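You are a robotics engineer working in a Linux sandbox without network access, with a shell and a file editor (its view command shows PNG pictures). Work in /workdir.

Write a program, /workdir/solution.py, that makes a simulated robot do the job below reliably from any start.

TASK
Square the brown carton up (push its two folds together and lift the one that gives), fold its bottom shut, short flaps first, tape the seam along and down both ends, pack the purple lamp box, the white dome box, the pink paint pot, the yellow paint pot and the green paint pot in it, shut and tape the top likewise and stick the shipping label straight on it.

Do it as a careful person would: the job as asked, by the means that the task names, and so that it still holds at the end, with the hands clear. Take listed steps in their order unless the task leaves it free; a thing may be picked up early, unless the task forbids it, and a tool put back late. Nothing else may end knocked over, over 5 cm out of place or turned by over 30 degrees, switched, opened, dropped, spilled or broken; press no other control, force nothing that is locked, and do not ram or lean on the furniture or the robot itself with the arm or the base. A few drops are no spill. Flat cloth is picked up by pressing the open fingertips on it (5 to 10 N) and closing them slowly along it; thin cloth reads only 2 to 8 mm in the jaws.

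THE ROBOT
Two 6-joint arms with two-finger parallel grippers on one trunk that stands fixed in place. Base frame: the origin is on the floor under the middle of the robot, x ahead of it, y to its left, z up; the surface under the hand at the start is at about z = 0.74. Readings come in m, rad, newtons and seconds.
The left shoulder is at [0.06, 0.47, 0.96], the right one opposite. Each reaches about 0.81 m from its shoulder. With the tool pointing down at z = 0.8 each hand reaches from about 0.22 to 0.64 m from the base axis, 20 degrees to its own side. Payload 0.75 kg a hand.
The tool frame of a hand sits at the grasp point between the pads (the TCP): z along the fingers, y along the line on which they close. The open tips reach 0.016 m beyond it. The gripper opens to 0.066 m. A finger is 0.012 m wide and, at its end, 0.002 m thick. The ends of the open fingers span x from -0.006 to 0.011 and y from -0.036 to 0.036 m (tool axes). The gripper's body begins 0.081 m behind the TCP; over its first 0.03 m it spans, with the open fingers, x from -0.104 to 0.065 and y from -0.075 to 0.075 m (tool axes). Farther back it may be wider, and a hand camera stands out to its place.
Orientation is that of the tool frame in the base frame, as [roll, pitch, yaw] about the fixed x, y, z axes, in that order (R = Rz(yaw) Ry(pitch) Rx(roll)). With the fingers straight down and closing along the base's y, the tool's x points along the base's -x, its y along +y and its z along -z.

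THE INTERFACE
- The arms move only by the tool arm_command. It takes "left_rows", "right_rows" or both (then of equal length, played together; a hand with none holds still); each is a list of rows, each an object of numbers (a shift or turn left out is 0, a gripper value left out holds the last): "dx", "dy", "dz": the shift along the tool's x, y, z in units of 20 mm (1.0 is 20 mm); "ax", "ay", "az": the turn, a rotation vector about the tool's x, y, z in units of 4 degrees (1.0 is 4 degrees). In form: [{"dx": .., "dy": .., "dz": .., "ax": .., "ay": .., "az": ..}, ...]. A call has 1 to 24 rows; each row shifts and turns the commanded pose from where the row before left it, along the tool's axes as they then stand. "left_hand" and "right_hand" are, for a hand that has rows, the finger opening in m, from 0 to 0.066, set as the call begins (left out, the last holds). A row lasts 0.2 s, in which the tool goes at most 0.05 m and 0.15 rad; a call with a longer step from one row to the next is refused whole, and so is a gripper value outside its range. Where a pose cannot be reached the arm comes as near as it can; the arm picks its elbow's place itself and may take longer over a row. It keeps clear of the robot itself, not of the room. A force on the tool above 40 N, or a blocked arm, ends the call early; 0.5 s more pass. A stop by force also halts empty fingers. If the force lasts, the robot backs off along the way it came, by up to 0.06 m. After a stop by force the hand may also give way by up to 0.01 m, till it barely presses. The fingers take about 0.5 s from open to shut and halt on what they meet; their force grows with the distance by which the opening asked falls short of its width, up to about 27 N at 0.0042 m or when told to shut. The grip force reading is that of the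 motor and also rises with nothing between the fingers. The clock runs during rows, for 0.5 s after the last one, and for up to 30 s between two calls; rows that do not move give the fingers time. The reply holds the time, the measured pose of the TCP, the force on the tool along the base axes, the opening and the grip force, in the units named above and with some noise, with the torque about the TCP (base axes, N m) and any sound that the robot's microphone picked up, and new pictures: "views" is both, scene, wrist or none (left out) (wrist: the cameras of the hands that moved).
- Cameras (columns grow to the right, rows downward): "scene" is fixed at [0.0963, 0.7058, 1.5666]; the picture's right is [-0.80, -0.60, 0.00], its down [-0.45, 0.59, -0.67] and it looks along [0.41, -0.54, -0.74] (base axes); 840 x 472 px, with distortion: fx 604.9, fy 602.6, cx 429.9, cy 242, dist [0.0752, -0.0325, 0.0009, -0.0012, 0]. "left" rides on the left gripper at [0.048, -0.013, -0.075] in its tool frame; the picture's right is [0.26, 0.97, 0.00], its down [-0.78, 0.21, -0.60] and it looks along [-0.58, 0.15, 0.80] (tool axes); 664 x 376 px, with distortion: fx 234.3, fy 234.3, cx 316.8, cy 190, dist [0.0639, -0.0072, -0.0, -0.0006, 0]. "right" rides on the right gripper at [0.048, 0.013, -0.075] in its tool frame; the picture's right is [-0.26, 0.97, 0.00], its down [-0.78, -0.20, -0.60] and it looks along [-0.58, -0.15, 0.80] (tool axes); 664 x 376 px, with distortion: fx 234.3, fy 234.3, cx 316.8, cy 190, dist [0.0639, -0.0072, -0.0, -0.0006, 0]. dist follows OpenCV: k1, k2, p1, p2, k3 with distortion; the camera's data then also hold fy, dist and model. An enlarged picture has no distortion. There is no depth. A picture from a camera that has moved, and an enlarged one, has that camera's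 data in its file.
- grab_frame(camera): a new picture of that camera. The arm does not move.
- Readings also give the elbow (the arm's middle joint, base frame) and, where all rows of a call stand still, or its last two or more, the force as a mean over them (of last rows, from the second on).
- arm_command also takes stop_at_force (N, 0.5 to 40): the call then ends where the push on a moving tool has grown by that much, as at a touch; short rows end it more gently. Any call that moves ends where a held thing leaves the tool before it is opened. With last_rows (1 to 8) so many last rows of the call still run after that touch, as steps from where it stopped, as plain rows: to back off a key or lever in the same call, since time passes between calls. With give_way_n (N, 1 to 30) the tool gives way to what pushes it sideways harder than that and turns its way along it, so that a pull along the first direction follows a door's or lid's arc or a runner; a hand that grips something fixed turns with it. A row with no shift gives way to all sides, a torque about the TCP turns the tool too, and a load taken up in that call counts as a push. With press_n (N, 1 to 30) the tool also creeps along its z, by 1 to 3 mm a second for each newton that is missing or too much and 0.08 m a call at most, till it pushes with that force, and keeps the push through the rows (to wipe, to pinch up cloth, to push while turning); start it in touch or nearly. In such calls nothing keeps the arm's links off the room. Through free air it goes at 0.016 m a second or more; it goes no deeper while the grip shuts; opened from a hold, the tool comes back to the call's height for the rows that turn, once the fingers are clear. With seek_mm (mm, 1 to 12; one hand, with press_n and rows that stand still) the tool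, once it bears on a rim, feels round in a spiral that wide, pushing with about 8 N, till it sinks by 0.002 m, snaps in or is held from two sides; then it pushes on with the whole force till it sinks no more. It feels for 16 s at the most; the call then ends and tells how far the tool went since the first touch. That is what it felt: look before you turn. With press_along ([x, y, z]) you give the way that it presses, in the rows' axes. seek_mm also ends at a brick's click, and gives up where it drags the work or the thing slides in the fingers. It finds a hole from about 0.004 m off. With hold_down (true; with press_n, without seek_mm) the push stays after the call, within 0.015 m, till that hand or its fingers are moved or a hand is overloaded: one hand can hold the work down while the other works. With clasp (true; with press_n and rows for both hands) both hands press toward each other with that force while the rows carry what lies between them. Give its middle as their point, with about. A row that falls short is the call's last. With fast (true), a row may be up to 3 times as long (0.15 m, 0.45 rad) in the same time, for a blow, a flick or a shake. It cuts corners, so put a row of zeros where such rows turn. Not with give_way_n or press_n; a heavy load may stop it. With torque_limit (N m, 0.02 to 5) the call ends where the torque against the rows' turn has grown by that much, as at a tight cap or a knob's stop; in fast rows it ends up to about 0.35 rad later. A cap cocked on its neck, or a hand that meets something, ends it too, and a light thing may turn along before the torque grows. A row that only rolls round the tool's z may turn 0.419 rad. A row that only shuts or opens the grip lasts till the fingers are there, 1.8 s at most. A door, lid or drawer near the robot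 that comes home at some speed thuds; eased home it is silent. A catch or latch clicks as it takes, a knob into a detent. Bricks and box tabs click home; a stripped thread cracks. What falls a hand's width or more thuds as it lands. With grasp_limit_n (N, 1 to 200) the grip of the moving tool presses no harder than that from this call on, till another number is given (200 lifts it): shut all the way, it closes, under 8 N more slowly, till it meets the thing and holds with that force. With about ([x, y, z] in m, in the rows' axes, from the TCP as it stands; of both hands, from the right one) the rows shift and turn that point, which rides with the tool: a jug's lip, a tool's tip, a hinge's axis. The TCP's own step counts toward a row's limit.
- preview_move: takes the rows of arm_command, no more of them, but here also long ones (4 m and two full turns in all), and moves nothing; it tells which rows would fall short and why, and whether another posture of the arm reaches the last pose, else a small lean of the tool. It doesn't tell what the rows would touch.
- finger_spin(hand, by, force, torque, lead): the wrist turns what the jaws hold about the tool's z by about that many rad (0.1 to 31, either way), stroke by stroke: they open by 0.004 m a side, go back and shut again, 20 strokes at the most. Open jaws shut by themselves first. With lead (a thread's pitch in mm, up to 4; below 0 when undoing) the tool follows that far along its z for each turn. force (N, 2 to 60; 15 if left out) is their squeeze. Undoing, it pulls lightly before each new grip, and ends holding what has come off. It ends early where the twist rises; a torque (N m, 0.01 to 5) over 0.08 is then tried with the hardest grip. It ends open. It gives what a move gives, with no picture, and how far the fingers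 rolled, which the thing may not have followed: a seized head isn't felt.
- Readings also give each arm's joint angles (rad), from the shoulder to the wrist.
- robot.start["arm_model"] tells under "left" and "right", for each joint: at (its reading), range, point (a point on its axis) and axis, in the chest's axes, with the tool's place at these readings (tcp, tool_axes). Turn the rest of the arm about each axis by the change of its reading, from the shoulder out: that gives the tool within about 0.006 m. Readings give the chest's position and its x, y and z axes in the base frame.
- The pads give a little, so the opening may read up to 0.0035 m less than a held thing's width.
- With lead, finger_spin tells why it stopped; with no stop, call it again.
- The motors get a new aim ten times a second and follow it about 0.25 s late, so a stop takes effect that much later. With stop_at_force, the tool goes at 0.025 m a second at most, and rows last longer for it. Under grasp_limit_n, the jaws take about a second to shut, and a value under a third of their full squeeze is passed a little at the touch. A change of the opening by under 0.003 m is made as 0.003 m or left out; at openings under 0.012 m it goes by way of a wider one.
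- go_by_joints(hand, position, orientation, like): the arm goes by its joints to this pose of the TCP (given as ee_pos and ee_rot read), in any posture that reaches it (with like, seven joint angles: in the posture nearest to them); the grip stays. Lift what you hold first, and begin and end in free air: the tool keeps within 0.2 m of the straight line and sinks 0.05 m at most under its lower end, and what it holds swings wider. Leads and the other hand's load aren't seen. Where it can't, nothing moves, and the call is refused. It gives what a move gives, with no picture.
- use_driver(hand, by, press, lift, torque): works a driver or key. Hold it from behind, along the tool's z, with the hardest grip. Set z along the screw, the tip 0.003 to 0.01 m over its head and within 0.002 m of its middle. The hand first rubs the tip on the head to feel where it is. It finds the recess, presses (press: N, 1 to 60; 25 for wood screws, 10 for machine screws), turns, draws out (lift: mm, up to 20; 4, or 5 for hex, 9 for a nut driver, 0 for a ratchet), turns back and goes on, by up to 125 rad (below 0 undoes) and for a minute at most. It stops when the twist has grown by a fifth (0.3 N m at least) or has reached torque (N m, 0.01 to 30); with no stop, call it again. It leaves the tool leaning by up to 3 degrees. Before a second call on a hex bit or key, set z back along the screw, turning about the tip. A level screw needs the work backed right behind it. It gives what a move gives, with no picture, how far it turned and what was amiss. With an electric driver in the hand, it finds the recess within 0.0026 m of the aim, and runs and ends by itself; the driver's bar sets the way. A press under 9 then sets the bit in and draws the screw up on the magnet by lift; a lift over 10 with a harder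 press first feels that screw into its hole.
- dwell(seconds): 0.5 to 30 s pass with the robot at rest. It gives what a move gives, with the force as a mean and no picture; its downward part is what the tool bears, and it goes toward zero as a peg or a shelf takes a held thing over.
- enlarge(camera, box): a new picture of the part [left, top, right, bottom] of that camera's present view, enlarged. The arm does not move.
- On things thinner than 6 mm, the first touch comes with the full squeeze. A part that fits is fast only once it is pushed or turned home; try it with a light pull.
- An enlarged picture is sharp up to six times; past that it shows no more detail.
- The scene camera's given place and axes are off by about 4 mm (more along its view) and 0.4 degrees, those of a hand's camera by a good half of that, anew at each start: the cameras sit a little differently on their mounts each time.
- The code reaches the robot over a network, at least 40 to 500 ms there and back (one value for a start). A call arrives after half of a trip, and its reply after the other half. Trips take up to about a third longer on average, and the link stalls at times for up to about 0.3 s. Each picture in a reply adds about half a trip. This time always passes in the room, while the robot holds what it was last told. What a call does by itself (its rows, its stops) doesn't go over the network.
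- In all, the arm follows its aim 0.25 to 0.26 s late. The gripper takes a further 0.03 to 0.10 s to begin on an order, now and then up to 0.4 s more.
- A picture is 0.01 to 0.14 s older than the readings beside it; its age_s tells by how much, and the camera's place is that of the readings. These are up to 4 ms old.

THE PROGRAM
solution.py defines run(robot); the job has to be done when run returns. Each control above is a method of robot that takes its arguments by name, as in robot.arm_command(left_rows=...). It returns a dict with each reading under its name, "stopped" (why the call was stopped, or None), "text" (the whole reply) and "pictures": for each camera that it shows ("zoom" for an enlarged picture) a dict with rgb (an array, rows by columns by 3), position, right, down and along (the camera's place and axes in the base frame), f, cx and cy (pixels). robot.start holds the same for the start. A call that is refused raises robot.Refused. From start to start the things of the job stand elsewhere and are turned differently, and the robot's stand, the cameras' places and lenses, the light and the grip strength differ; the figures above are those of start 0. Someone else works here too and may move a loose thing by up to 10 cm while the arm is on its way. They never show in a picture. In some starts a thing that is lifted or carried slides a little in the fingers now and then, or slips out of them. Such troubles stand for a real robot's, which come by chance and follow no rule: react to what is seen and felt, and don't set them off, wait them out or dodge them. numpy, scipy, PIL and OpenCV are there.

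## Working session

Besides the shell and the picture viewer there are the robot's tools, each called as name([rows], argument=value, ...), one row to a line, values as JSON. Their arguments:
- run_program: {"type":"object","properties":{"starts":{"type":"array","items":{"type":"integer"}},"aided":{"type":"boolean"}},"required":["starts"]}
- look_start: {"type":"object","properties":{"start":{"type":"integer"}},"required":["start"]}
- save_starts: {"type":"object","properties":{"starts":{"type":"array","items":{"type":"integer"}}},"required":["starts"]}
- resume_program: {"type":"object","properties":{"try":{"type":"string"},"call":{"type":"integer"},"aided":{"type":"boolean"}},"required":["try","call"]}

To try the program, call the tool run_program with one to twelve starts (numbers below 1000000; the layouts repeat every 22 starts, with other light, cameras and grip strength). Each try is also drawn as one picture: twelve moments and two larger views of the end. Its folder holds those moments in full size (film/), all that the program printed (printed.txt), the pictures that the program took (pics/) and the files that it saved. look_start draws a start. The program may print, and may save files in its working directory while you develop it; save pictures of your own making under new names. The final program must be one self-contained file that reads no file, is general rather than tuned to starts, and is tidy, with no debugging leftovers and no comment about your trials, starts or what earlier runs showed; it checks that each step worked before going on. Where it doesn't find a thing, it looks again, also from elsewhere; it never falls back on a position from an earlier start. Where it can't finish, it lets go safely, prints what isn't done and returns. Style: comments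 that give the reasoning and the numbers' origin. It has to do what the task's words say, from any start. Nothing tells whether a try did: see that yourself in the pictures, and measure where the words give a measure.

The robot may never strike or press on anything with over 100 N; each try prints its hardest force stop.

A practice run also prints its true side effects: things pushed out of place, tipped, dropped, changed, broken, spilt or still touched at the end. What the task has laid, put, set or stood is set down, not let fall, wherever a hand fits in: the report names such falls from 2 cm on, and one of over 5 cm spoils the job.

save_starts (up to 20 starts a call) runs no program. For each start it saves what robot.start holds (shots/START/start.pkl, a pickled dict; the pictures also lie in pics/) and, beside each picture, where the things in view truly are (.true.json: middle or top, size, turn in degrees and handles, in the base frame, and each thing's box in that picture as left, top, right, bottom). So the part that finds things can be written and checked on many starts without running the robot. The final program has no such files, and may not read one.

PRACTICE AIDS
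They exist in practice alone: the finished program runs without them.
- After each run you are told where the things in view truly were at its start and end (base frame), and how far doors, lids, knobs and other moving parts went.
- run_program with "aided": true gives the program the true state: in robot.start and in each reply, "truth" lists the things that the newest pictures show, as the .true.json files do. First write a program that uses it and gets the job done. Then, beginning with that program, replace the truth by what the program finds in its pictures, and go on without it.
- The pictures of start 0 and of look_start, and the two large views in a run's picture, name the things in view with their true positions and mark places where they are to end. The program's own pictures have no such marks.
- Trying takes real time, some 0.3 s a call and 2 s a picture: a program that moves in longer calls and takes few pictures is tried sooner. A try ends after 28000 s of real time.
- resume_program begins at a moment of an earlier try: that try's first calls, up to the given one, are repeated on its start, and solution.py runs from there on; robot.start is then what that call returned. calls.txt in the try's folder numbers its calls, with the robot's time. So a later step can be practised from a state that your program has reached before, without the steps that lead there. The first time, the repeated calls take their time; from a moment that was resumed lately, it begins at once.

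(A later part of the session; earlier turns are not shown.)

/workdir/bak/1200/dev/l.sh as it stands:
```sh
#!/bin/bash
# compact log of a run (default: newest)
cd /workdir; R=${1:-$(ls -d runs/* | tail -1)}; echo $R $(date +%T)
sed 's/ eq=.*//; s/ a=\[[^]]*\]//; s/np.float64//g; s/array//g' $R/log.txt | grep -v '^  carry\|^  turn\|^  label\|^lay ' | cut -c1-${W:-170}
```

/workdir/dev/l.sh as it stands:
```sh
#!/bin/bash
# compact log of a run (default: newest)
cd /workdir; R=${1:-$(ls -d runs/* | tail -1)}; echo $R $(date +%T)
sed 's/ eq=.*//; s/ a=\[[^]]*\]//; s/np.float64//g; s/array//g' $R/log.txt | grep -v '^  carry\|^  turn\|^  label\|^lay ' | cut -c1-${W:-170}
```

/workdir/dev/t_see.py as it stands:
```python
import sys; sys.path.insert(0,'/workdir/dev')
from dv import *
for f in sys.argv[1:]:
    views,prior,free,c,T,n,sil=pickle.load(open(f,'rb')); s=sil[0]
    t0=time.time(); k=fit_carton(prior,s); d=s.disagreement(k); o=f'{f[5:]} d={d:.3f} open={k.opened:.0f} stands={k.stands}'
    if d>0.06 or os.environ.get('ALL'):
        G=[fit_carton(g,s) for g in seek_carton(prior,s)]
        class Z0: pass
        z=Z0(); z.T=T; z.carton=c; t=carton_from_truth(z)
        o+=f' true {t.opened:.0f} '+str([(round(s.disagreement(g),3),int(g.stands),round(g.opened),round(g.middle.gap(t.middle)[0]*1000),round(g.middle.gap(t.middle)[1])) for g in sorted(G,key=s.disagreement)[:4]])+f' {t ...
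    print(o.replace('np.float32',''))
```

```bash
cd /workdir; cat src/i_square.py src/j_turn.py
```

```text
# ----------------------------------------------------------------- squaring
# The flat carton stands open by only 2 degrees, which leaves a push on its folds a lever of
# 3.5 mm, and that only if each fingertip bears with an edge, level with the crease, and the finger
# leans away above it. The left fold's crease is 4 mm over the table, the right one's 10 mm.

TOE, HEEL = vec(-0.0023, 0, 0.016), vec(0.0092, 0, 0.016)     # the corners of the shut fingertips
PAD = vec(0.0035, -OPEN / 2, 0.016)                           # the edge of one open finger's pad
OVERBENT = 135                    # the creases' stop; they keep all but about 42 degrees of a bend that is held


def on_folds(carton, angle, share):
    """The carton's frame and both tools' poses once it stands open by this angle.

    The left fold makes `share` of the way by which the two folds come together."""
    a = np.radians(angle)
    frame = carton.pose * Pose(np.multiply.outer(share, X) * WIDE * (max(np.cos(a), 0) - max(np.cos(np.radians(carton.opened)), 0)))
    # With its heel on the table the left tip's toe meets the crease; it leans further to keep off the rising wall.
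    left = np.radians(np.interp(angle, (FLAT, 21, 65, 90), (24, 27, 38, 48)))
    R = axes_zx((-np.sin(left), -np.cos(left), 0), X)
    toe = vec(LONG / 2 + BOARD * np.sin(a), (HEEL - TOE)[0] * np.sin(left) - BOARD, 0)
    right = np.radians(np.interp(angle, (FLAT, 60, 88, 100), (20, 44, 44, 35)))
    S = axes_zy((np.sin(right), -np.cos(right), 0), X)
    crease = vec(-LONG / 2 - WIDE * np.cos(a), WIDE * np.sin(a), 0)
    return frame, frame * Pose(toe - R @ TOE, R), frame * Pose(crease - S @ PAD, S)


class Squaring(Carrying):

    def plan_squaring(self, may_slide=True):
        """The carton's frame on its way to a place with room, the left fold's share, and each arm's track."""
        carton, fixed = self.carton, self.obstacles("left", ("carton", *ITEMS), other_arm=False)[1:]
        shifts, turns = (np.arange(-8, 9) * 0.015, np.arange(-4, 5) * 7.0) if may_slide else ([0.0], [0.0])
        dx, dy, yaw, share = grid(shifts, shifts, turns, [0.1, 0.4, 0.7, 1.0])
        ways = stack([carton.pose.turned(Z, yaw * t, carton.middle.p).shifted(np.c_[dx, dy, 0 * dx] * t) for t in np.linspace(0, 1, 5)])
        slid = Carton(ways[:, -1], carton.opened)
        tube = on_folds(slid, 90, share)[0]
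        middle = tube(Y * WIDE / 2)
        # Standing it up is easiest from about 0.48 m straight ahead.
        price = (((middle[:, 0] - 0.48) / 0.05) ** 2 + (middle[:, 1] / 0.07) ** 2 + (tube.R[:, 0, 0] / 0.4) ** 2
                 + 5 * np.hypot(dx, dy) + np.abs(yaw) / 50 + np.any([dx, dy, yaw], 0))
        price[middle[:, 0] < self.edge + 0.1] = np.inf
        angles = np.maximum((0, 35, 65, 90, OVERBENT), carton.opened)
        stages = [on_folds(slid, angle, share) for angle in angles]

        def carton_gaps(poses, angle):
            local = Shape.of(Carton(Pose(), angle).slabs())
            return Shape(poses[:, None](local.p), poses.R[:, None] @ local.R, local.half).gaps(Shape.of(fixed), 0.02)
        # It may lie against a neighbour at first, but must not come any nearer to one.
        sliding = [carton_gaps(ways[:, step], carton.opened) for step in range(5)]
        price += crowding(np.min(sliding, 0), min(sliding[0][0], 0.01) - 0.002, min(sliding[0][0], 0.015))
        price += crowding(np.min([carton_gaps(stage[0], angle) for stage, angle in zip(stages[2:], angles[2:])], 0), 0.002, 0.015)
        tracks = {}
        for k, (hand, opening, count) in enumerate((("left", 0, 4), ("right", OPEN, 5)), 1):
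            ready = stages[0][k].shifted(-SENSE[hand] * 0.012 * stages[0][0].R[..., 0])
            gaps = self.gaps(hand, fixed, opening)
            tracks[hand], price = all_tracks(self.arms[hand], stack([ready.shifted(Z * 0.06), ready] + [stage[k] for stage in stages[1:count]]),
                                             lambda q, step: crowding(gaps(q), 0.005, 0.02), price)
        best = np.argmin(price)
        if not np.isfinite(price[best]):
            raise Trouble("there is no room to square the carton")
        log("squaring", dx[best], dy[best], yaw[best], share[best], price[best])
        return ways[best], share[best], {hand: track[best] for hand, track in tracks.items()}

    def plan_slide(self, way):
        """Tracks with which both hands, pressed on the flat carton over its lowest wall, lead it along a way."""
        tracks, room = {}, self.obstacles("left", ("carton", *ITEMS), other_arm=False)
        for hand, spot in (("left", (0.07, 0.0057, 0)), ("right", (-0.09, 0.0099, 0))):
            R = leanings(40, 10, 30)
            R = R[SENSE[hand] * R[:, :, 2] @ way.R[0, :, 0] > 0.15]
            steps = [way[k] * way[0].inv() * touching(way[0](spot), -Z, R) for k in range(len(way.p))]
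            steps = [steps[0].shifted(Z * 0.05)] + steps + [steps[-1].shifted(Z * 0.05)]
            gaps = [self.gaps(hand, room + (self.sweep("left", tracks["left"][k], 0) if tracks else []), 0, tips=4) for k in range(len(steps))]
            tracks[hand] = best_track(self.arms[hand], stack(steps), lambda q, k: crowding(gaps[k](q)), 3 * (1 + R[:, 2, 2]))[1]
        return tracks

    def slide_flat(self, way):
        tracks = self.plan_slide(way)
        for hand in HANDS:
            self.go(hand, tracks[hand][0], 0.0)
        self.confirm_carton()
        # The fingertips grip card far better than card grips the table.
        pressed = [[self.arms[hand].pressing(q, -7 * Z) for q in tracks[hand][1:-1]] for hand in HANDS]
        self.move(*([tracks[hand][1], track[0]] for hand, track in zip(HANDS, pressed)), speed=0.05, hold=1)
        self.move(*(track[1:] for track in pressed), speed=0.05, spin=12, hold=1)
        self.move(*(self.at(hand).shifted(Z * 0.05) for hand in HANDS), speed=0.08)
        self.carton = Carton(way[-1], self.carton.opened)
        self.see_carton()

    def bear(self, stops, hands=HANDS, **options):
        """Lead the fingertips through stops: the carton's angle, the squeeze between its folds
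        (below zero: how many mm they stand off), and the right tip's push down along its wall."""
        ways = {hand: [] for hand in hands}
        for angle, squeeze, down in stops:
            frame, left, right = on_folds(self.carton, angle, self.share)
            line = unit(left(TOE) - right(PAD))
            wall = frame.R @ turn(Z, -angle) @ X
            if len(hands) == 1:
                line = frame.R @ turn(Z, 90 - angle) @ X
            push, off = max(squeeze, 0) * line, min(squeeze, 0) * line / 1000
            for hand, pose, force, point in (("left", left.shifted(-off * [1, 1, 0]), -push * [1, 1, 0] - 2 * Z, TOE),
                                             ("right", right.shifted(off), push + down * wall, PAD)):
                if hand in hands:
                    arm = self.arms[hand]
                    ways[hand].append(arm.pressing(arm.solve(pose.shifted(Z * self.level[hand]), (ways[hand] or [arm.q])[-1]), force, point))
        self.move(**ways, **{"speed": 0.05, "spin": 20, "hold": 1, **options})
        return np.linalg.norm(self.at("left")(TOE) - self.at("right")(PAD))

    def feel_table(self, ready):
        """Each arm's error in height, from a touch of the table. Near its shoulder an arm is stiff, hence the small steps."""
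        lowest, depths = {"left": HEEL, "right": PAD}, dict.fromkeys(HANDS, 0.0)
        level = {hand: ready[hand].shifted(Z * (TABLE - ready[hand](lowest[hand])[2])) for hand in HANDS}
        self.move(*(level[hand].shifted(Z * 0.006) for hand in HANDS), speed=0.06)
        for _ in range(5):
            self.move(*(level[hand].shifted(-Z * depths[hand]) for hand in HANDS), speed=0.03, hold=1)
            errors = {hand: self.at(hand)(lowest[hand])[2] - TABLE for hand in HANDS}
            log("feel", {hand: (round(depths[hand] * 1000, 1), round(errors[hand] * 1000, 1), self.reply[hand + "_force"]) for hand in HANDS})
            free = [hand for hand in HANDS if errors[hand] + depths[hand] < 0.0022]
            if not free:
                break
            depths.update({hand: max(depths[hand] + 0.001, 0.003 - errors[hand]) for hand in free})
        return errors

    def meet_folds(self, tracks, above):
        """Bring the fingertips to the folds, the right one `above` its crease."""
        ready, flat = {hand: forward(hand, track[1]) for hand, track in tracks.items()}, self.carton.opened
        self.level = self.feel_table(ready)
        self.level["right"] += above
        wanted = ready["right"](PAD)[2] + self.level["right"]
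        for again in range(4):
            if again:
                self.level["right"] -= 0.6 * error
                self.bear([(flat, -10, 0)])
            # Coming from below each time, the joints' friction errs alike each time.
            self.move(right=ready["right"].shifted(Z * (self.level["right"] - 0.004)), speed=0.05)
            self.bear([(flat, -10, 0), (flat, 4, 0)], speed=0.025)
            error = self.at("right")(PAD)[2] - wanted - 0.0003
            log("height", round(error * 1000, 2), self.at("left")(TOE)[2] - self.level["left"], self.reply["left_force"])
            if abs(error) < 0.001:
                break

    def break_open(self, tracks):
        """Push the folds together and lift the right one till it gives."""
        start = self.carton.opened
        for above, force in ((0, 24), (0.001, 26), (-0.001, 26), (0.002, 27), (0, 28)):
            self.meet_folds(tracks, above)
            flat = self.bear([(start, 15, 0)], speed=0.025)
            log("flat", flat, self.reply["left_force"])
            if abs(flat - LONG - WIDE) > 0.012:
                raise Trouble("a fingertip missed its fold")
            self.bear([(start, force, 0), (8, force, 0)], speed=0.025, hold=2)
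            self.note("lifted")
            # If it gave, its folds have come 6.6 mm nearer at 21 degrees; if not, it has only tilted.
            nearer = flat - self.bear([(14, force - 4, 0), (21, 15, 0)], speed=0.04)
            log("nearer", nearer)
            self.note("21")
            if 0.0035 < nearer < 0.012:
                return
            self.bear([(14, 12, 0), (start, 10, 0), (start, -12, 0)])
            if nearer > 0.012:
                break
        raise Trouble("the carton does not open")

    def open_up(self, share, tracks):
        """Raise the carton to square and beyond, and hold it there till its creases have set."""
        self.share, self.level, start = share, dict.fromkeys(HANDS, 0.0), self.carton.opened
        for hand, opening in zip(HANDS, (0.0, OPEN)):
            self.go(hand, tracks[hand][0], opening)
        self.confirm_carton()
        if start < 15:
            self.break_open(tracks)
        else:
            self.bear([(start, -12, 0)])
        for angles in np.array_split(np.linspace(max(start, 28), 90, 10), 3):
            stops = [(a, np.interp(a, (21, 65), (14, 7)), np.interp(a, (65, 90), (0, 12))) for a in angles]
            try:
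                self.bear(stops, speed=0.04)
            except Trouble:           # the left tip has caught on the table
                self.level["left"] += 0.001
                self.bear(stops[-1:], speed=0.03)
            self.level["left"] += 0.0005
        self.carton = Carton(on_folds(self.carton, 90, share)[0], 90.0)
        self.note("90")
        # Pressed down along its wall, the carton stays put with the right hand alone.
        self.bear([(90, 3, 15)], ["right"])
        self.move(left=self.at("left") * Pose(-Z * 0.07), speed=0.08)
        self.park("left")
        self.bear([(a, 3.5, np.interp(a, (90, 100, 120), (15, 11, 5))) for a in np.linspace(95, OVERBENT + 1, 9)], ["right"])
        self.note("135")
        self.call("dwell", seconds=18)
        # The tip leaves the fold while that still presses on it, or it would drag it too far back.
        self.bear([(128, 0, 4), (118, 0, 2), (108, 0, 0)], ["right"])
        self.note("108")
        self.move(right=self.at("right").shifted(Z * 0.04 - 0.03 * self.carton.pose.R[:, 0]), speed=0.05)
        self.park("right")

    def square(self):
        way, share, tracks = self.plan_squaring(may_slide=self.carton.opened < 15)
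        sliding = max(way[0].gap(way[-1])) > 1e-6
        sweep = [slab for k in range(len(way.p)) for slab in Carton(way[k]).slabs()]
        sweep += Carton(on_folds(Carton(way[-1], self.carton.opened), OVERBENT, share)[0], OVERBENT).slabs() + WORK_SPACE
        for hand, opening in zip(HANDS, (0, OPEN)):
            sweep += self.sweep(hand, np.r_[tracks[hand], self.plan_slide(way)[hand]] if sliding else tracks[hand], opening)
        self.clear(sweep)
        self.save("cleared")
        if sliding:
            self.slide_flat(way)
            way, share, tracks = self.plan_squaring(may_slide=False)
        self.save("flat")
        try:
            self.open_up(share, tracks)
        finally:
            self.carton.opened = max(self.carton.opened, 8)        # no longer known to be flat
        self.see_carton()
        if self.carton.opened < 86:
            raise Trouble("the carton sprang back too far")


# ------------------------------------------------------- turning the carton

class Turning(Squaring):

    def station(self, end):
        """The carton as it stands to be worked on, that end up: slantwise, which keeps both wrists off their stops."""
        y, yaw = (-0.03, 132) if end < 0 else (0.0, 140)
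        return upright_carton(max(0.39, self.edge + 0.1), y, np.radians(yaw), end)

    def press_on(self, hand, face, places, opening, force, clear_of, height, carton, loose=False):
        """Press a hand on the best of these places of a level face; if open, it straddles the face's x axis."""
        arm = self.arms[hand]
        lean, roll = grid(np.arange(-50, 51, 10), [0, 180])
        R = face.R @ (turn(Y, lean) @ DOWN @ turn(Z, roll) if opening else leanings(40, 10, 30))
        place, which = grid(np.arange(len(places)), np.arange(len(R)))
        poses = touching(face(np.array(places)[place]), -Z, R[which], opening)
        to_carton = self.gaps(hand, carton.slabs(), opening, tips=3)
        to_rest = self.gaps(hand, self.obstacles(hand, ["carton"], other_arm=False) + clear_of, opening)
        i, (above, on), cost = best_track(arm, stack([poses.shifted(Z * height), poses]),
                                          lambda q, k: crowding(to_rest(q)) + crowding(to_carton(q), 0, 0.004),
                                          4 * (1 + poses.R[:, 2, 2]) + 0.2 * place)
        log("hold", cost, places[place[i]], face.R.T @ poses.R[i][:, 2], on)
        self.go(hand, above, opening)
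        if loose:
            self.confirm_carton()
        self.move(**{hand: forward(hand, on)}, speed=0.05)
        self.move(**{hand: arm.pressing(on, -Z * force)}, speed=0.03, hold=1)
        self.carton = carton
        log("pressed", hand, np.round((self.at(hand).p - forward(hand, on).p) * 1000, 1))
        if abs(self.at(hand).p[2] - forward(hand, on).p[2]) > 0.015:
            raise Trouble(f"the {hand} hand did not come to rest on the carton")

    def hold_down(self, hand, places, opening, force, clear_of, height, loose=True):
        """Hold the upper flaps shut."""
        shut = self.carton.folded({(wall, self.carton.end_up): 90 for wall in WALLS})
        self.press_on(hand, self.carton.deck, places, opening, force, clear_of, height, shut, loose)

    def let_go(self, hand):
        """Lift a hand straight off what it presses on."""
        self.move(**{hand: self.at(hand).shifted(Z * 0.03)}, speed=0.05)

    @staticmethod
    def turning_way(carton, goal, haste, count=13):
        """Poses of the carton's middle as it is turned over its long axis and swung to the goal."""
        a, b = carton.middle, goal.middle
        swing = np.degrees(np.arctan2(np.cross(a.R[:, 0], b.R[:, 0])[2], a.R[:, 0] @ b.R[:, 0]))
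        pitch = np.degrees(rotvec(a.R.T @ turn(Z, -swing) @ b.R)[0])
        corners = a.inv()(np.concatenate([slab.corners() for slab in carton.slabs()]))
        # An open tube shears shut if its long axis dips by a few degrees; the other way it stays square.
        raised = 0 if carton.shut else 8
        way = []
        for t in np.linspace(0, 1, count):
            R = turn(Z, swing * t ** haste) @ a.R @ turn(X, pitch * t)
            R = turn(np.cross(R[:, 0], Z), raised * np.sin(np.pi * t)) @ R
            p = a.p + (b.p - a.p) * t
            way.append(Pose((p[0], p[1], TABLE + 0.02 - (corners @ R[2]).min()), R))
        return [a] + way + [b]

    def plan_turn(self, hand, carton, flap, grips, ready, price, goal, opening, pushed=()):
        """The cost and a hand's track, by the best of these grips on a flap, to turn the carton to the goal."""
        held, off = (carton.middle.inv() * carton.flap(*flap)[0] * poses for poses in (grips, ready))
        room = self.obstacles(hand, ["carton"], other_arm=False)
        on_way = self.gaps(hand, room, opening)
        before, after = (self.gaps(hand, room + [s for s in c.slabs() if s.name not in (flap, *pushed)], opening)
                         for c in (carton, goal))
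        found = [(np.inf, None)]
        for haste in (1, 0.5, 2):
            way = self.turning_way(carton, goal, haste)
            sweep = Shape.of(*[placed(pose * carton.middle.inv(), carton.slabs()) for pose in way])
            gap = sweep.gaps(Shape.of(room[1:])).min()
            steps = [carton.middle * off] + [pose * held for pose in way] + [goal.middle * off]
            gaps = [before] * 2 + [on_way] * (len(steps) - 4) + [after] * 2
            try:
                i, track, cost = best_track(self.arms[hand], stack(steps), lambda q, k: crowding(gaps[k](q)), price + crowding(gap))
                found.append((cost, track))
                log("  turn", hand, flap, round(cost, 2), haste, grips[i].p, grips[i].R[:, 2])
            except Trouble:
                pass
        return min(found, key=lambda f: f[0])

    def pinches(self, hand):
        """The 4 mm board reads about 2.4 mm in the jaws."""
        if not 0.001 < self.opening(hand) < 0.012:
            raise Trouble(f"the {hand} hand has no hold of the flap")

    def turn_carton(self, hand, track, goal):
        """Carry the pinched carton along a track and set it down."""
        arm, poses = self.arms[hand], [forward(hand, q) for q in track]
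        self.note("pinched")
        self.pinches(hand)
        arm.weight = (1.5, poses[1].inv()(self.carton.middle.p))
        self.move(**{hand: poses[2:-2]}, speed=0.1, spin=25)
        self.note("turned")
        log("pinch", self.opening(hand))
        arm.weight = (0.0, TIP)
        self.pinches(hand)
        self.move(**{hand: poses[-2].shifted(-0.001 * Z)}, speed=0.04)
        self.note("down")
        self.carton = goal

    def plan_stand(self, carton, end):
        """The best way to pinch the lying carton's upper flap and stand it at the station, that end up."""
        wall, goal = max(LONG_WALLS, key=lambda name: carton.wall(name)[0].p[2]), self.station(end)
        along, slant, roll = grid([-0.03, -0.015, 0, 0.015, 0.03], np.arange(-60, 61, 10), [0, 180])
        grips = tip_at(np.outer(along, X) + Z * (FLAP - 0.028), turn(Y, slant) @ DOWN @ turn(Z, roll))
        price = 20 * np.abs(along) + (slant / 60) ** 2
        return min([(*self.plan_turn(hand, carton, (wall, end), grips, grips.shifted(Z * 0.05), price, goal, 0.04), hand, goal) for hand in HANDS],
                   key=lambda f: f[0])

    def stand_up(self, end):
        if self.carton.stands and self.carton.end_up == end:
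            return
        if self.carton.opened < 85:
            self.square()
        cost, track, hand, goal = self.plan_stand(self.carton, end)
        log("stand", hand, cost)
        if track is None:
            raise Trouble("there is no room to stand the carton up")
        self.go(hand, track[0], 0.04)
        self.confirm_carton()
        self.move(**{hand: forward(hand, track[1])}, speed=0.08)
        self.grip(hand, 0.0)
        self.turn_carton(hand, track, goal)
        self.grip(hand, 0.04)
        self.move(**{hand: forward(hand, track[-1])}, speed=0.1)

    def plan_lay(self):
        """The best way to pinch a long flap of the upturned carton by its side edge and lay the carton on its side."""
        carton, found = self.carton, []
        depth, radius, slant, roll = grid([0.018, 0.024], [0.04, 0.048, 0.056], np.arange(15, 36, 4), [0, 180])
        for hand in HANDS:
            beside = max(SHORT_WALLS, key=lambda name: -SENSE[hand] * carton.wall(name)[0].p[1])
            for wall in LONG_WALLS:
                flap, half = carton.folded({(wall, 1): 0}).flap(wall, 1)
                side = np.sign(flap.inv()(carton.wall(beside)[0].p)[0])
                grips = tip_at(np.c_[side * (half - depth), 0 * depth, radius], turn(Y, -side * (90 - slant)) @ turn(Z, roll))
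                lying = axes_zy(flap.R[:, 1] * [-1, -1, 0], -Z) @ flap.R.T @ carton.pose.R
                for x, swing in zip(*grid(carton.middle.p[0] + vec(0.03, 0.08), [-40, -20, 0, 20, 40])):
                    middle = Pose((x, -0.01, TABLE + WIDE / 2 + BOARD), turn(Z, swing) @ lying)
                    goal = Carton(middle * carton.middle.inv() * carton.pose, carton.opened, carton.flaps)
                    cost, track = self.plan_turn(hand, carton, (wall, 1), grips, grips * Pose(-Z * 0.048),
                                                 3 - 40 * depth - 30 * radius, goal, 0.026, [(beside, 1)])
                    if track is not None:
                        found.append((cost + self.plan_stand(goal, 1)[0], track, hand, goal))
                        log("lay", hand, wall, x, swing, round(cost, 2), round(found[-1][0], 2))
        if not found:
            raise Trouble("there is no room to lay the carton down")
        return min(found, key=lambda f: f[0])

    def lay_down(self):
        if not self.carton.stands:
            return
        cost, track, hand, goal = self.plan_lay()
        log("lay down", hand, cost)
        other = OTHER[hand]
        self.go(hand, track[0], 0.026)
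        self.hold_down(other, [(x, 0, 0) for x in (0, -0.03, 0.03)], 0.0, 20, self.sweep(hand, track[:2], 0.026), 0.04)
        self.move(**{hand: forward(hand, track[1])}, speed=0.04)
        self.note("in")
        self.grip(hand, 0.0)
        self.let_go(other)
        self.park(other)
        self.turn_carton(hand, track, goal)
        # The short flap wedges the inner finger, which would drag the carton along as it draws out.
        wall = max((goal.wall(name)[0] for name in LONG_WALLS), key=lambda frame: frame.p[2])
        face = wall * Pose(-Y * BOARD / 2, turn(X, 90))
        self.press_on(other, face, [(x, 0, 0) for x in (0, -0.04, 0.04)], 0.0, 12, self.sweep(hand, track[-2:], 0.026), 0.04, goal)
        self.grip(hand, 0.012)
        self.move(**{hand: forward(hand, track[-1])}, speed=0.06)
        self.let_go(other)
```

```bash
cd /workdir; cat src/k_flaps.py src/l_tape.py src/m_label.py
```

```text
# ---------------------------------------------------------------- the flaps

class Folding(Turning):

    def flap_track(self, hand, wall, opposite, angles, radius):
        """Joint angles with which the shut fingers push a flap through these angles."""
        end, sense, stages = self.carton.end_up, np.sign(angles[-1] - angles[0]), []
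        inward = self.carton.wall(wall)[0].R[:, 1]
        other_half = Slab(Pose(self.carton.deck.p + inward * 0.2 + Z * 0.1, axes_zy(Z, inward)), (0.15, 0.2, 0.25))
        room, to_other = self.obstacles(hand, ["carton"], other_arm=False), self.gaps(hand, [other_half], 0)
        entry = [(angles[0], 0.03, 0.015)] if sense > 0 else [(angles[0], 0.018, 0.05), (angles[0], 0.018, 0)]
        for angle, off, up in entry + [(angle, 0, 0) for angle in angles]:
            carton = self.carton.folded({(wall, end): angle, (opposite, end): angle})
            frame, _ = carton.flap(wall, end)
            # Where the tips cannot get at the flap's face, the fingers' flank may push its edge.
            flank = angle < -10 if sense > 0 else angle > -40
            push, R = sense * frame.R[:, 1], carton.deck.R @ leanings()
            R = R[R[..., 2] @ push > (-0.3 if flank else 0.35)]
            own = [slab for slab in carton.slabs() if slab.name in ((wall, end), (wall, 0))]
            to_own = self.gaps(hand, own, 0, tips=2)
            to_rest = self.gaps(hand, room + [slab for slab in carton.slabs() if slab.name not in ((wall, end), (wall, 0))], 0)
            least = (0.004 if up else -0.002) if off else -0.016 if flank else -0.0025
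            stages.append((touching(frame((0, -sense * (BOARD / 2 + off), radius + up)), push, R), 0.5 * (1 - R[..., 2] @ push),
                           lambda q, a=to_own, b=to_rest, least=least:
                           crowding(a(q), least, max(least, -0.003) + 0.006) / 4 + crowding(b(q), 0.003)
                           + crowding(to_other(q), 0.008, 0.016)))
        track, cost = best_chain(self.arms[hand], stages)
        log("flap", hand, wall, round(cost, 2), [np.round(self.carton.deck.R.T @ forward(hand, q).R[:, 2], 1).tolist() for q in track])
        return track

    def push_flaps(self, walls, angles, radius, rest, force):
        """Fold two facing flaps together, so that their pushes cancel, and let their creases set."""
        end, sense = self.carton.end_up, np.sign(angles[-1] - angles[0])
        walls = dict(zip(HANDS, sorted(walls, key=lambda name: -self.carton.wall(name)[0].p[1])))
        tracks = {hand: self.flap_track(hand, walls[hand], walls[OTHER[hand]], angles, radius) for hand in HANDS}
        for hand in HANDS:
            self.go(hand, tracks[hand][0], 0.0)
        self.confirm_carton()
        poses = {hand: [forward(hand, q) for q in track] for hand, track in tracks.items()}
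        self.move(poses["left"][1:], poses["right"][1:], speed=0.06, spin=25)
        # The creases hold the soft arms back, so these lean on harder till the tips are there.
        pushes = {hand: sense * self.carton.folded({(wall, end): angles[-1]}).flap(wall, end)[0].R[:, 1] for hand, wall in walls.items()}
        forces = dict.fromkeys(HANDS, 0.0)
        for _ in range(4):
            lags = {hand: (poses[hand][-1](TIP) - self.at(hand)(TIP)) @ pushes[hand] for hand in HANDS}
            log("lags", np.round([lag * 1000 for lag in lags.values()], 1), np.round(list(forces.values()), 1))
            if max(lags.values()) < 0.002 or max(forces.values()) >= force:
                break
            forces = {hand: np.clip(forces[hand] + lags[hand] * 1000, 0, force) for hand in HANDS}
            self.move(*(self.arms[hand].pressing(tracks[hand][-1], forces[hand] * pushes[hand]) for hand in HANDS), speed=0.03, hold=1)
        self.note("pushed")
        self.call("dwell", seconds=15)
        # The hands go back the same way until the flaps have left them, and then up.
        back = [i - len(angles) for i, angle in enumerate(angles) if sense * (angle - rest) > -30][::-1][1:]
        self.move(*([poses[hand][i] for i in back] + [poses[hand][back[-1]].shifted(Z * 0.04)] for hand in HANDS), speed=0.06, spin=25)
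        self.carton = self.carton.folded({(wall, end): rest for wall in walls.values()})
        if max(lags.values()) > 0.015:
            raise Trouble("a flap does not give")

    def long_flaps(self):
        return [self.carton.flaps[wall, self.carton.end_up] for wall in LONG_WALLS]

    def splay(self):
        """Bend the long flaps outward, since a hand does not fit between them."""
        if max(self.long_flaps()) > -30:
            self.push_flaps(LONG_WALLS, (0, -20, -40, -60, -78), 0.062, -44, 0)

    def fold_short_flaps(self):
        self.push_flaps(SHORT_WALLS, (-5, 20, 45, 70, 90, 110, 125, 140, 150), 0.05, 90, 14)

    def fold_long_flaps(self):
        splayed = min(self.long_flaps())
        self.push_flaps(LONG_WALLS, (*np.arange(splayed - 5, -14, 15), -5, 20, 45, 70, 97), 0.06, 53, 0)


# ------------------------------------------------------------------- taping

DROOPS = np.arange(-10, 25, 0.5)
START = (-0.158, -0.026, -157, 0, 0)


class Taping(Folding):

    def gun_on_deck(self, x, z, pitch):
        """The gun's pose with its roller's axis at x, z of the deck and its nose `pitch` degrees up."""
        R = turn(Y, pitch) @ np.c_[-X, Z, Y]
        return self.carton.deck * Pose(np.stack(np.broadcast_arrays(x, 0 * x, z), -1) - R @ ROLLER, R)

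    def gun_track(self, stops, q):
        """Joint angles that lead the roller from stop to stop, and the push at each."""
        stops, track = np.array(stops, float), []
        fine = np.concatenate([stops[:1]] + [
            np.linspace(a, b, int(np.max(np.abs(b - a)[:3] / (0.012, 0.012, 5))) + 2)[1:] for a, b in zip(stops, stops[1:])])
        for x, z, pitch in fine[:, :3]:
            q = self.right.solve(self.gun_on_deck(x, z, pitch) * self.gun_held.inv(), q)
            track.append(q)
        return np.array(track), fine[:, 3:] @ self.carton.deck.R.T[[0, 2]]

    def gun_sweep(self, stops, q):
        return self.sweep("right", self.gun_track(stops, q)[0][::-3], 0.022, placed(self.gun_held, GUN))

    def roll(self, stops, speed=0.03):
        """Lead the roller on through stops. Tells where it then is on the deck."""
        track, pushes = self.gun_track([self.stop] + stops, self.right.q)
        self.heard, self.stop = "", stops[-1]
        self.move(right=[self.right.pressing(q, push, self.gun_held(ROLLER)) for q, push in zip(track, pushes)][1:],
                  speed=speed, spin=15, hold=1)
        roll(self, np.round(self.stop, 3))
        return (self.carton.deck.inv() * self.at("right") * self.gun_held)(ROLLER)

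    def see_gun(self, droops=(0.0,), slides=(0.0,)):
        """Find the gun in the hand by the rim of its red hub: how far it has drooped, or how far along it is held."""
        self.holds("right", "gun", 0.023)
        view, (droop, slide, aside) = self.look("right"), grid(droops, slides, np.arange(-5, 6) * 0.001)
        poses = self.gun_held * Pose(np.outer(slide, X)) * Pose().turned(Y, droop, GUN_PINCH - 0.006 * Z)
        fits = contrast(view, likeness(view, "gun"), circle(35, 9.3, 26, 35.5, np.arange(110, 251, 5)),
                        self.at("right") * poses * Pose(np.outer(aside, Y)), 0.0012)
        best = fits.argmax()
        log("see gun", round(fits[best], 2), droop[best], slide[best], aside[best])
        if fits[best] > 0.2 and abs(droop[best]) + abs(slide[best]) * 1000 > 1:
            self.gun_held = poses[best]
        self.right.load = placed(self.gun_held, GUN)
        self.held("right", "gun", "seen")

    def take_gun(self):
        # The jaws turn the gun their way as they shut, which lets the wrist keep off its stop.
        arm, skew = self.right, np.arange(-15, 16, 3)
        grips = self.things["gun"] * Pose().turned(Z, skew, GUN_PINCH) * GUN_GRIP
        gaps = self.gaps("right", self.obstacles("right", ["gun"])[1:], 0.05)
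        i, (above, on, _), cost = best_track(arm, stack([grips * Pose(-Z * 0.08), grips, grips.shifted(Z * 0.06)]),
                                             lambda q, k: crowding(gaps(q)), (skew / 12) ** 2, near=arm.q - [0, 0, 0, 0, 0, 2])
        log("gun", skew[i], cost, on)
        self.go("right", above, 0.05)
        take = self.see_thing("gun", "right") * grips[i]
        self.move(right=take, speed=0.08)
        self.settle("right")
        self.grip("right", 0.0)
        self.gun_held = GUN_GRIP.inv()
        self.see_gun(slides=np.arange(-12, 13) * 0.001)
        self.things.pop("gun")
        self.gun_home, self.gun_posture = take * self.gun_held, on
        arm.weight = (4.3, self.gun_held((0.015, -0.003, -0.002)))
        self.move(right=take.shifted(Z * 0.06), speed=0.05)

    def put_gun_back(self):
        arm = self.right
        self.go("right", arm.solve(self.gun_home.shifted(Z * 0.08) * self.gun_held.inv(), self.gun_posture), speed=0.12, spin=25)
        self.see_gun(DROOPS)
        grip = self.gun_home * self.gun_held.inv()
        self.move(right=grip.shifted(Z * 0.012), speed=0.06)
        self.settle("right")
        arm.load, arm.weight = [], (0.0, TIP)
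        self.move(right=grip, speed=0.03)
        self.things["gun"] = self.gun_home
        self.grip("right", 0.05)
        self.move(right=grip * Pose(-Z * 0.07), speed=0.08)

    def start_strip(self):
        """Press the roller on the far wall till the tape is heard to run off. Tells the wall's place and the push."""
        self.settle("right")
        self.stop = START
        self.save("pre")
        for k, force in enumerate((5, 7, 9, 11)):
            x = self.roll([(-0.136, -0.026 + 0.002 * k + dz, -157, force, 0) for dz in (0, 0.004)])[0]
            if "rip" in self.heard:
                return np.clip(x, -0.142, -0.13), force
        self.roll([START])
        raise Trouble("the tape does not take")

    def cut_strip(self, x):
        """Tip the gun forward on the near wall till its blade is heard to part the tape."""
        for force in (3.5, 6):
            for pitch in (36, 44, 52, 58, 64):
                a = np.radians(pitch)
                self.roll([(x + max(0, 0.025 * np.sin(a) - 0.011 * np.cos(a) - 0.012), -0.044, -pitch, -force, 0)])
                if "snap" in self.heard:
                    self.roll([(x + 0.035, -0.035, -pitch, 0, 0)])
                    return
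            self.roll([(x, -0.044, -27, -6, 0)])
        raise Trouble("the tape was not cut")

    def lay_strip(self):
        """Lay one strip from down the far end, along the seam, to down the near end, and cut it."""
        middle = (-0.03, 0.012, -90, 0, 0)
        first = [START, (-0.136, -0.007, -157, 0, 0), (-0.124, 0.02, -130, 0, 0), (-0.105, 0.012, -105, 0, 0), middle]
        second = [middle, (0.03, 0.012, -78, 0, 0), (0.11, 0.012, -60, 0, 0), (0.13, 0.005, -45, 0, 0),
                  (0.136, -0.01, -27, 0, 0), (0.136, -0.044, -27, 0, 0), (0.15, -0.044, -60, 0, 0)]
        self.gun_held = GUN_GRIP.inv()
        q = min(postures("right", self.gun_on_deck(np.array(START[0]), *START[1:3]) * GUN_GRIP), key=lambda q: abs(q[3]))
        self.hold_down("left", [(x, 0, 0) for x in (0.05, 0.065, 0.08, 0.095)], OPEN, 18, self.gun_sweep(first, q), 0.075)
        self.note("hold")
        self.take_gun()
        self.go("right", self.gun_track([START], q)[0][0], speed=0.12, spin=25)
        self.see_gun(DROOPS)
        self.move(right=self.gun_track(first + second, self.right.q)[0][0], speed=0.05)
        x, force = self.start_strip()
        self.roll([(x, -0.007, -157, force, 0), (x, 0.008, -145, 5, 0)])
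        self.roll([(x + 0.012, 0.021, -128, 0, 0), (x + 0.028, 0.019, -108, 0, 0)])
        z = np.clip(self.roll([(x + 0.034, 0.012, -98, 0, -7)])[2], 0.006, 0.018)
        self.roll([(-0.06, z, -90, 0, -7), (-0.03, z, -90, 0, -7)], 0.04)
        # The strip holds the flaps by now, so the left hand can step aside and only keep the carton from sliding.
        self.let_go("left")
        self.hold_down("left", [(x, y, 0) for x in (0.02, 0.05, 0.08) for y in (-0.052, -0.064)], 0.0, 16,
                       self.gun_sweep(second, self.right.q), 0.03, loose=False)
        self.note("hold2")
        self.save("hop")
        self.roll([(0.03, z, -78, 0, -7), (0.07, z, -72, 0, -7), (0.112, z, -64, 0, -7)], 0.04)
        self.roll([(0.125, z, -52, 0, 0), (0.143, 0.006, -38, 0, 0), (0.144, -0.010, -28, 0, 0)])
        x = np.clip(self.roll([(0.136, -0.010, -27, -6, 0)])[0], 0.13, 0.142)
        self.roll([(x, -0.044, -27, -6, 0)])
        self.cut_strip(x)
        self.move(right=self.right.aim.shifted(Z * 0.07), speed=0.08)
        self.let_go("left")
        self.park("left")
        self.put_gun_back()

    def tape(self):
        flaps = [(wall, self.carton.end_up) for wall in LONG_WALLS]
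        try:
            self.lay_strip()
        finally:
            self.carton = self.carton.folded(dict.fromkeys(flaps, 80))        # to be seen
        self.park("right")
        self.see_carton()
        if min(self.long_flaps()) < 72:
            raise Trouble("the tape does not hold the flaps")
        self.carton = self.carton.folded(dict.fromkeys(flaps, 90))


# ---------------------------------------------------------------- the label

class Labelling(Taping):

    def plan_label(self):
        """The left hand's grip on the label's free end, and its tracks to take the label and to lay it."""
        label, deck, found = self.things["label"], self.carton.deck, []
        on_feeder = self.gaps("left", self.obstacles("left", ["label"], other_arm=False), 0.03, tips=2)
        on_carton = self.gaps("left", self.obstacles("left", ["label"], other_arm=False), 0.002, tips=3)
        for tilt, skew, roll in zip(*grid([25, 32, 40], [-30, -15, 0, 15, 30], [0, 180])):
            R = turn(Z, skew) @ turn(X, -tilt) @ axes_zy(Y, Z) @ turn(Z, roll)
            grip = tip_at(vec(0, -0.057 + 0.017, 0), R)
            take = (label * grip)[None]
            x, y = grid([0.0, 0.02], [-0.043, 0.043])
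            lay = deck * Pose(np.c_[x, y, 0 * x + 0.009], turn(Z, 90)) * grip
            try:
                _, pick, one = best_track(self.left, stack([take.shifted(-0.04 * label.R[:, 1]), take, take.shifted(Z * 0.06)]),
                                          lambda q, k: crowding(on_feeder(q), 0.001, 0.01))
                i, put, two = best_track(self.left, stack([lay.shifted(Z * 0.1), lay]), lambda q, k: crowding(on_carton(q), 0.0, 0.004), near=pick[0])
                found.append((one + two + (skew / 20) ** 2 + (tilt - 25) / 10, grip, pick, put, lay[i]))
                log("  label", tilt, skew, roll, round(one, 2), round(two, 2), x[i], y[i])
            except Trouble:
                pass
        if not found:
            raise Trouble("the label cannot be reached")
        return min(found, key=lambda f: f[0])[1:]

    def label(self):
        grip, pick, put, lay = self.plan_label()
        deck, goal = self.carton.deck, lay * grip.inv()
        self.go("left", pick[0], 0.03)
        shift = self.see_thing("label", "left")
        ready, take = (shift * forward("left", q) for q in pick[:2])
        for pose in (ready, take):
            self.move(left=pose, speed=0.05)
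            self.settle("left")
        self.grip("left", 0.0)
        self.held("left", "label", "gripped")
        inward = self.things.pop("label").R[:, 1]
        self.move(left=take.shifted(0.02 * Z - 0.01 * inward), speed=0.03)
        self.move(left=take.shifted(0.09 * Z - 0.03 * inward), speed=0.05)
        self.held("left", "label", "lifted")
        self.left.load = [block((-38, 38), (-40, 57), (-60, 0), grip.inv())]
        self.go("left", put[0])
        self.left.load = []
        self.look("left")
        self.held("left", "label", "over")
        self.save("over")
        # It hangs down by about 45 degrees: its far end touches first, and the rest is swung down about that end.
        arc = [lay.shifted(deck.R @ vec(0.097 * (np.cos(a) - 1), 0, 0.097 * np.sin(a) - 0.009 * a)) for a in np.radians([55, 46, 35, 25, 15, 7, 0])]
        self.move(left=arc[0], speed=0.06)
        self.settle("left")
        self.move(left=arc[1:], speed=0.04)
        self.held("left", "label", "laid")
        x, y, _ = deck.inv()(goal.p)
        self.press_on("right", deck, [(x - 0.035, y, 0)], 0.0, 8, self.sweep("left", self.left.q, 0.02), 0.03, self.carton)
        self.grip("left", 0.012)
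        self.move(left=lay.shifted(deck.R @ vec(0.04, 0, 0.004)), speed=0.03)
        self.move(left=lay.shifted(deck.R @ vec(0.06, 0, 0.055)), speed=0.06)
        self.park("left")
        for along in (0, 0.038):
            self.let_go("right")
            self.press_on("right", deck, [(x + along, y, 0)], 0.0, 8, [], 0.025, self.carton)
        self.let_go("right")
        self.park("right")
        self.held("left", "label", "stuck")
        expected = deck * Pose((x, y, 0.001), turn(Z, 90))
        seen = find_thing("label", [self.look("scene", Slab(deck, (0.14, 0.11, 0.01)).corners())], expected)
        log("label", seen and (np.round(deck.inv()(seen.p) * 1000), seen.gap(expected)))
```

```bash
cd /workdir; for s in 0 14; do W=210 dev/l.sh runs/076_start$s | grep -n 'SAW n=\|TROUBLE\|===' ; done; python3 dev/t_see.py runs/076_start0/see119.pkl runs/076_start14/see304.pkl
```

```text
6:=== 0 square n 25 clock 70.2
7:   SAW n=26 d=0.008 moved=1 mid=[ 0.462 -0.027  0.747] open=2.0  | err=[ 0.8 -0.5 -0.1] [0.  0.  0.1] true open=2 
25:   SAW n=60 d=0.014 moved=0 mid=[ 0.461 -0.027  0.747] open=2.0  | err=[ 0.5 -0.4 -0. ] [ 0.  -0.   0.1] true open=2 
26:   SAW n=64 d=0.025 moved=7 mid=[ 0.461 -0.079  0.747] open=2.0  | err=[ 0.8 -0.5 -0. ] [ 0.  -0.   0.2] true open=2 
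29:   SAW n=68 d=0.035 moved=0 mid=[ 0.461 -0.079  0.747] open=2.0  | err=[ 1.1 -0.3 -0. ] [ 0.  -0.   0.3] true open=2 
55:   SAW n=89 d=0.098 moved=24 mid=[ 0.47  -0.084  0.829] open=86.1  | err=[ 11.3 -19.9   0.6] [-0.  -0.  -4.1] true open=94 
56:=== 1 stand_up -1 n 89 clock 247.2
57:   SAW n=90 d=0.096 moved=1 mid=[ 0.469 -0.084  0.829] open=86.4  | err=[ 10.8 -20.1   0.6] [-0.  -0.  -3.9] true open=94 
61:   SAW n=95 d=0.086 moved=8 mid=[ 0.467 -0.078  0.825] open=73.4  | err=[  9.  -13.4  -2.9] [ 0.   0.  -1.4] true open=94 
75:=== 2 fold_short_flaps n 102 clock 292.5
76:   SAW n=105 d=0.061 moved=34 mid=[ 0.38  -0.005  0.876] open=80.4 f-1=3 b-1=-3 | err=[ 4.  -8.5 -0.2] [-0.   0.  -0.8] true open=90 0 0
82:   SAW n=110 d=0.043 moved=2 mid=[ 0.382 -0.007  0.876] open=78.8 f-1=3 b-1=-4 | err=[  5.8 -10.2  -0.3] [ 0. -0. -1.] true open=90 0 0
90:=== 3 fold_long_flaps n 115 clock 354.2
91:   SAW n=119 d=0.142 moved=65 mid=[ 0.411 -0.062  0.876] open=75.6 f-1=11 b-1=42 | err=[ 31.1 -59.1  -0.4] [-0.3  0.   0.8] true open=88 -1 -3
92:TROUBLE 119 the carton is not as it should be look_round:230 see_carton:188
97:   SAW n=120 d=0.143 moved=64 mid=[ 0.41  -0.062  0.876] open=76.4 f-1=11 b-1=43 | err=[ 30.6 -58.6  -0.4] [-0.3  0.   1. ] true open=88 -1 -3
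98:TROUBLE 120 the carton is not as it should be look_round:230 see_carton:188
103:   SAW n=121 d=0.142 moved=64 mid=[ 0.411 -0.062  0.876] open=74.7 f-1=10 b-1=43 | err=[ 31.1 -58.5  -0.4] [-0.3  0.   0.9] true open=88 -1 -3
104:TROUBLE 121 the carton is not as it should be look_round:230 see_carton:188
117:    g.k=k; t0=time.process_time(); log(f'=== {k} {st[0].__name__}',*st[1:],'n',g.n,'clock',g.reply['clock']); g.attempt(*st)
6:=== 0 square n 25 clock 62.9
7:   SAW n=26 d=0.010 moved=0 mid=[ 0.483 -0.098  0.747] open=2.0  | err=[-1.4 -0.1  0.1] [ 0.1 -0.   0.1] true open=2 
16:TROUBLE 38 a move was stopped (stopped in row 5 (right hand): the held thing left the tool; the commanded pose is now the measured one) square:205 clear:104 carry:64 move:185 play:136 after_stop:144
21:   SAW n=42 d=0.010 moved=0 mid=[ 0.483 -0.098  0.747] open=2.0  | err=[-1.4 -0.   0.1] [ 0.1 -0.   0.1] true open=2 
40:   SAW n=80 d=0.011 moved=1 mid=[ 0.483 -0.098  0.747] open=2.0  | err=[-1.   0.4 -0. ] [ 0.  -0.  -0.1] true open=2 
41:   SAW n=84 d=0.010 moved=4 mid=[ 0.472 -0.097  0.747] open=2.0  | err=[-1.   0.6 -0. ] [ 0.   0.  -0.1] true open=2 
44:   SAW n=87 d=0.013 moved=1 mid=[ 0.472 -0.098  0.747] open=2.0  | err=[-0.6 -0.3 -0. ] [ 0.   0.  -0.2] true open=2 
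70:   SAW n=107 d=0.015 moved=2 mid=[ 0.454 -0.034  0.829] open=92.9  | err=[-0.5  0.8  0.6] [ 0.1  0.1 -0.2] true open=94 
71:=== 1 stand_up -1 n 107 clock 263.0
72:   SAW n=108 d=0.015 moved=0 mid=[ 0.454 -0.034  0.829] open=93.0  | err=[-0.4  0.7  0.6] [ 0.1  0.1 -0.3] true open=94 
75:   SAW n=112 d=0.014 moved=0 mid=[ 0.454 -0.034  0.829] open=92.9  | err=[-0.5  0.5  0.6] [ 0.1  0.  -0.3] true open=94 
89:=== 2 fold_short_flaps n 119 clock 288.5
90:   SAW n=121 d=0.019 moved=22 mid=[ 0.433 -0.033  0.876] open=90.2 f-1=-0 b-1=-1 | err=[-0.1  1.6 -0.2] [ 0.   0.  -0.4] true open=89 0 -1
95:   SAW n=126 d=0.017 moved=2 mid=[ 0.433 -0.035  0.876] open=90.4 f-1=-0 b-1=-2 | err=[-0.1 -0.2 -0.3] [ 0.   0.  -0.6] true open=89 0 -1
102:=== 3 fold_long_flaps n 131 clock 339.0
103:   SAW n=134 d=0.015 moved=0 mid=[ 0.433 -0.033  0.876] open=88.6 f-1=-2 b-1=-1 | err=[-0.1  1.4 -0.2] [-0.   0.1 -1.1] true open=88 -2 -1
108:   SAW n=140 d=0.014 moved=0 mid=[ 0.433 -0.033  0.876] open=88.3 f-1=-2 b-1=-1 | err=[-0.2  1.7 -0.2] [-0.  -0.  -0.9] true open=88 -2 -1
114:=== 4 tape n 143 clock 386.1
115:   SAW n=147 d=0.018 moved=6 mid=[ 0.437 -0.029  0.876] open=88.5 f-1=53 b-1=55 | err=[-0.8  1.2 -0.3] [ 0.   0.1 -0.8] true open=88 53 54
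118:   SAW n=151 d=0.015 moved=0 mid=[ 0.437 -0.029  0.876] open=88.5 f-1=54 b-1=55 | err=[-0.6  1.1 -0.2] [-0.1 -0.1 -0.6] true open=88 53 54
164:   SAW n=207 d=0.017 moved=3 mid=[ 0.435 -0.027  0.876] open=88.7 f-1=84 b-1=86 | err=[-0.8  1.9 -0.3] [-0.   0.2 -0.7] true open=88 90 80
165:=== 5 lay_down n 207 clock 537.4
166:   SAW n=208 d=0.018 moved=0 mid=[ 0.435 -0.027  0.876] open=88.7 f-1=90 b-1=90 | err=[-1.1  2.2 -0.3] [-0.   0.2 -0.8] true open=88 90 90
169:   SAW n=216 d=0.010 moved=0 mid=[ 0.435 -0.027  0.876] open=88.7 f-1=90 b-1=90 | err=[-0.5  2.3 -0.2] [-0.1 -0.  -0.6] true open=88 90 90
190:=== 6 stand_up 1 n 231 clock 606.2
191:   SAW n=238 d=0.023 moved=9 mid=[ 0.466 -0.019  0.829] open=88.7  | err=[1.  0.2 0.8] [-0.2 -0.5  0.5] true open=89 
194:   SAW n=242 d=0.021 moved=0 mid=[ 0.466 -0.019  0.829] open=88.7  | err=[0.8 0.5 0.6] [-0.1 -0.1  0.3] true open=88 
208:=== 7 splay n 248 clock 641.7
209:   SAW n=250 d=0.038 moved=1 mid=[ 0.411 -0.     0.793] open=90.0 f1=2 b1=6 | err=[0.7 1.3 0.7] [0.1 0.1 1.3] true open=88 1 0
213:   SAW n=256 d=0.022 moved=3 mid=[0.41  0.003 0.793] open=90.0 f1=4 b1=7 | err=[-0.2  4.1  0.7] [-0.   0.   1.1] true open=88 1 0
219:=== 8 pack lamp n 259 clock 688.2
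220:   SAW n=263 d=0.030 moved=2 mid=[ 0.409 -0.002  0.793] open=90.0 f1=-43 b1=-39 | err=[1.  0.5 0.9] [ 0.1 -0.   1.2] true open=88 -43 -40
229:=== 9 pack dome n 281 clock 727.5
230:   SAW n=283 d=0.077 moved=0 mid=[ 0.409 -0.002  0.793] open=90.0 f1=-44 b1=-38 | err=[0.9 0.5 0.9] [ 0.  -0.   1.1] true open=88 -43 -40
239:=== 10 pack pink n 302 clock 767.1
240:   SAW n=304 d=0.109 moved=2 mid=[0.41  0.    0.793] open=90.0 f1=-44 b1=-38 | err=[1.1 1.1 0.9] [ 0.  -0.1  1.1] true open=88 -43 -40
241:TROUBLE 304 the carton is not as it should be look_round:230 see_carton:188
246:   SAW n=305 d=0.109 moved=2 mid=[ 0.41  -0.     0.793] open=90.0 f1=-44 b1=-38 | err=[1.4 0.8 0.9] [ 0.  -0.1  1.2] true open=88 -43 -40
247:TROUBLE 305 the carton is not as it should be look_round:230 see_carton:188
252:   SAW n=306 d=0.109 moved=2 mid=[ 0.41  -0.     0.793] open=90.0 f1=-44 b1=-38 | err=[1.3 0.8 0.9] [ 0.  -0.1  1.1] true open=88 -43 -40
253:TROUBLE 306 the carton is not as it should be look_round:230 see_carton:188
266:    g.k=k; t0=time.process_time(); log(f'=== {k} {st[0].__name__}',*st[1:],'n',g.n,'clock',g.reply['clock']); g.attempt(*st)
076_start0/see119.pkl d=0.142 open=76 stands=True true 88 [((0.139), 1, 114, 58, 64), ((0.14), 1, 114, 55, 63), ((0.142), 1, 78, 69, 2), ((0.143), 1, 74, 65, 1)] 10s
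076_start14/see304.pkl d=0.109 open=90 stands=True true 88 [((0.109), 1, 90, 1, 1), ((0.109), 1, 90, 1, 1), ((0.192), 1, 90, 21, 70), ((0.202), 0, 90, 95, 90)] 6s
```

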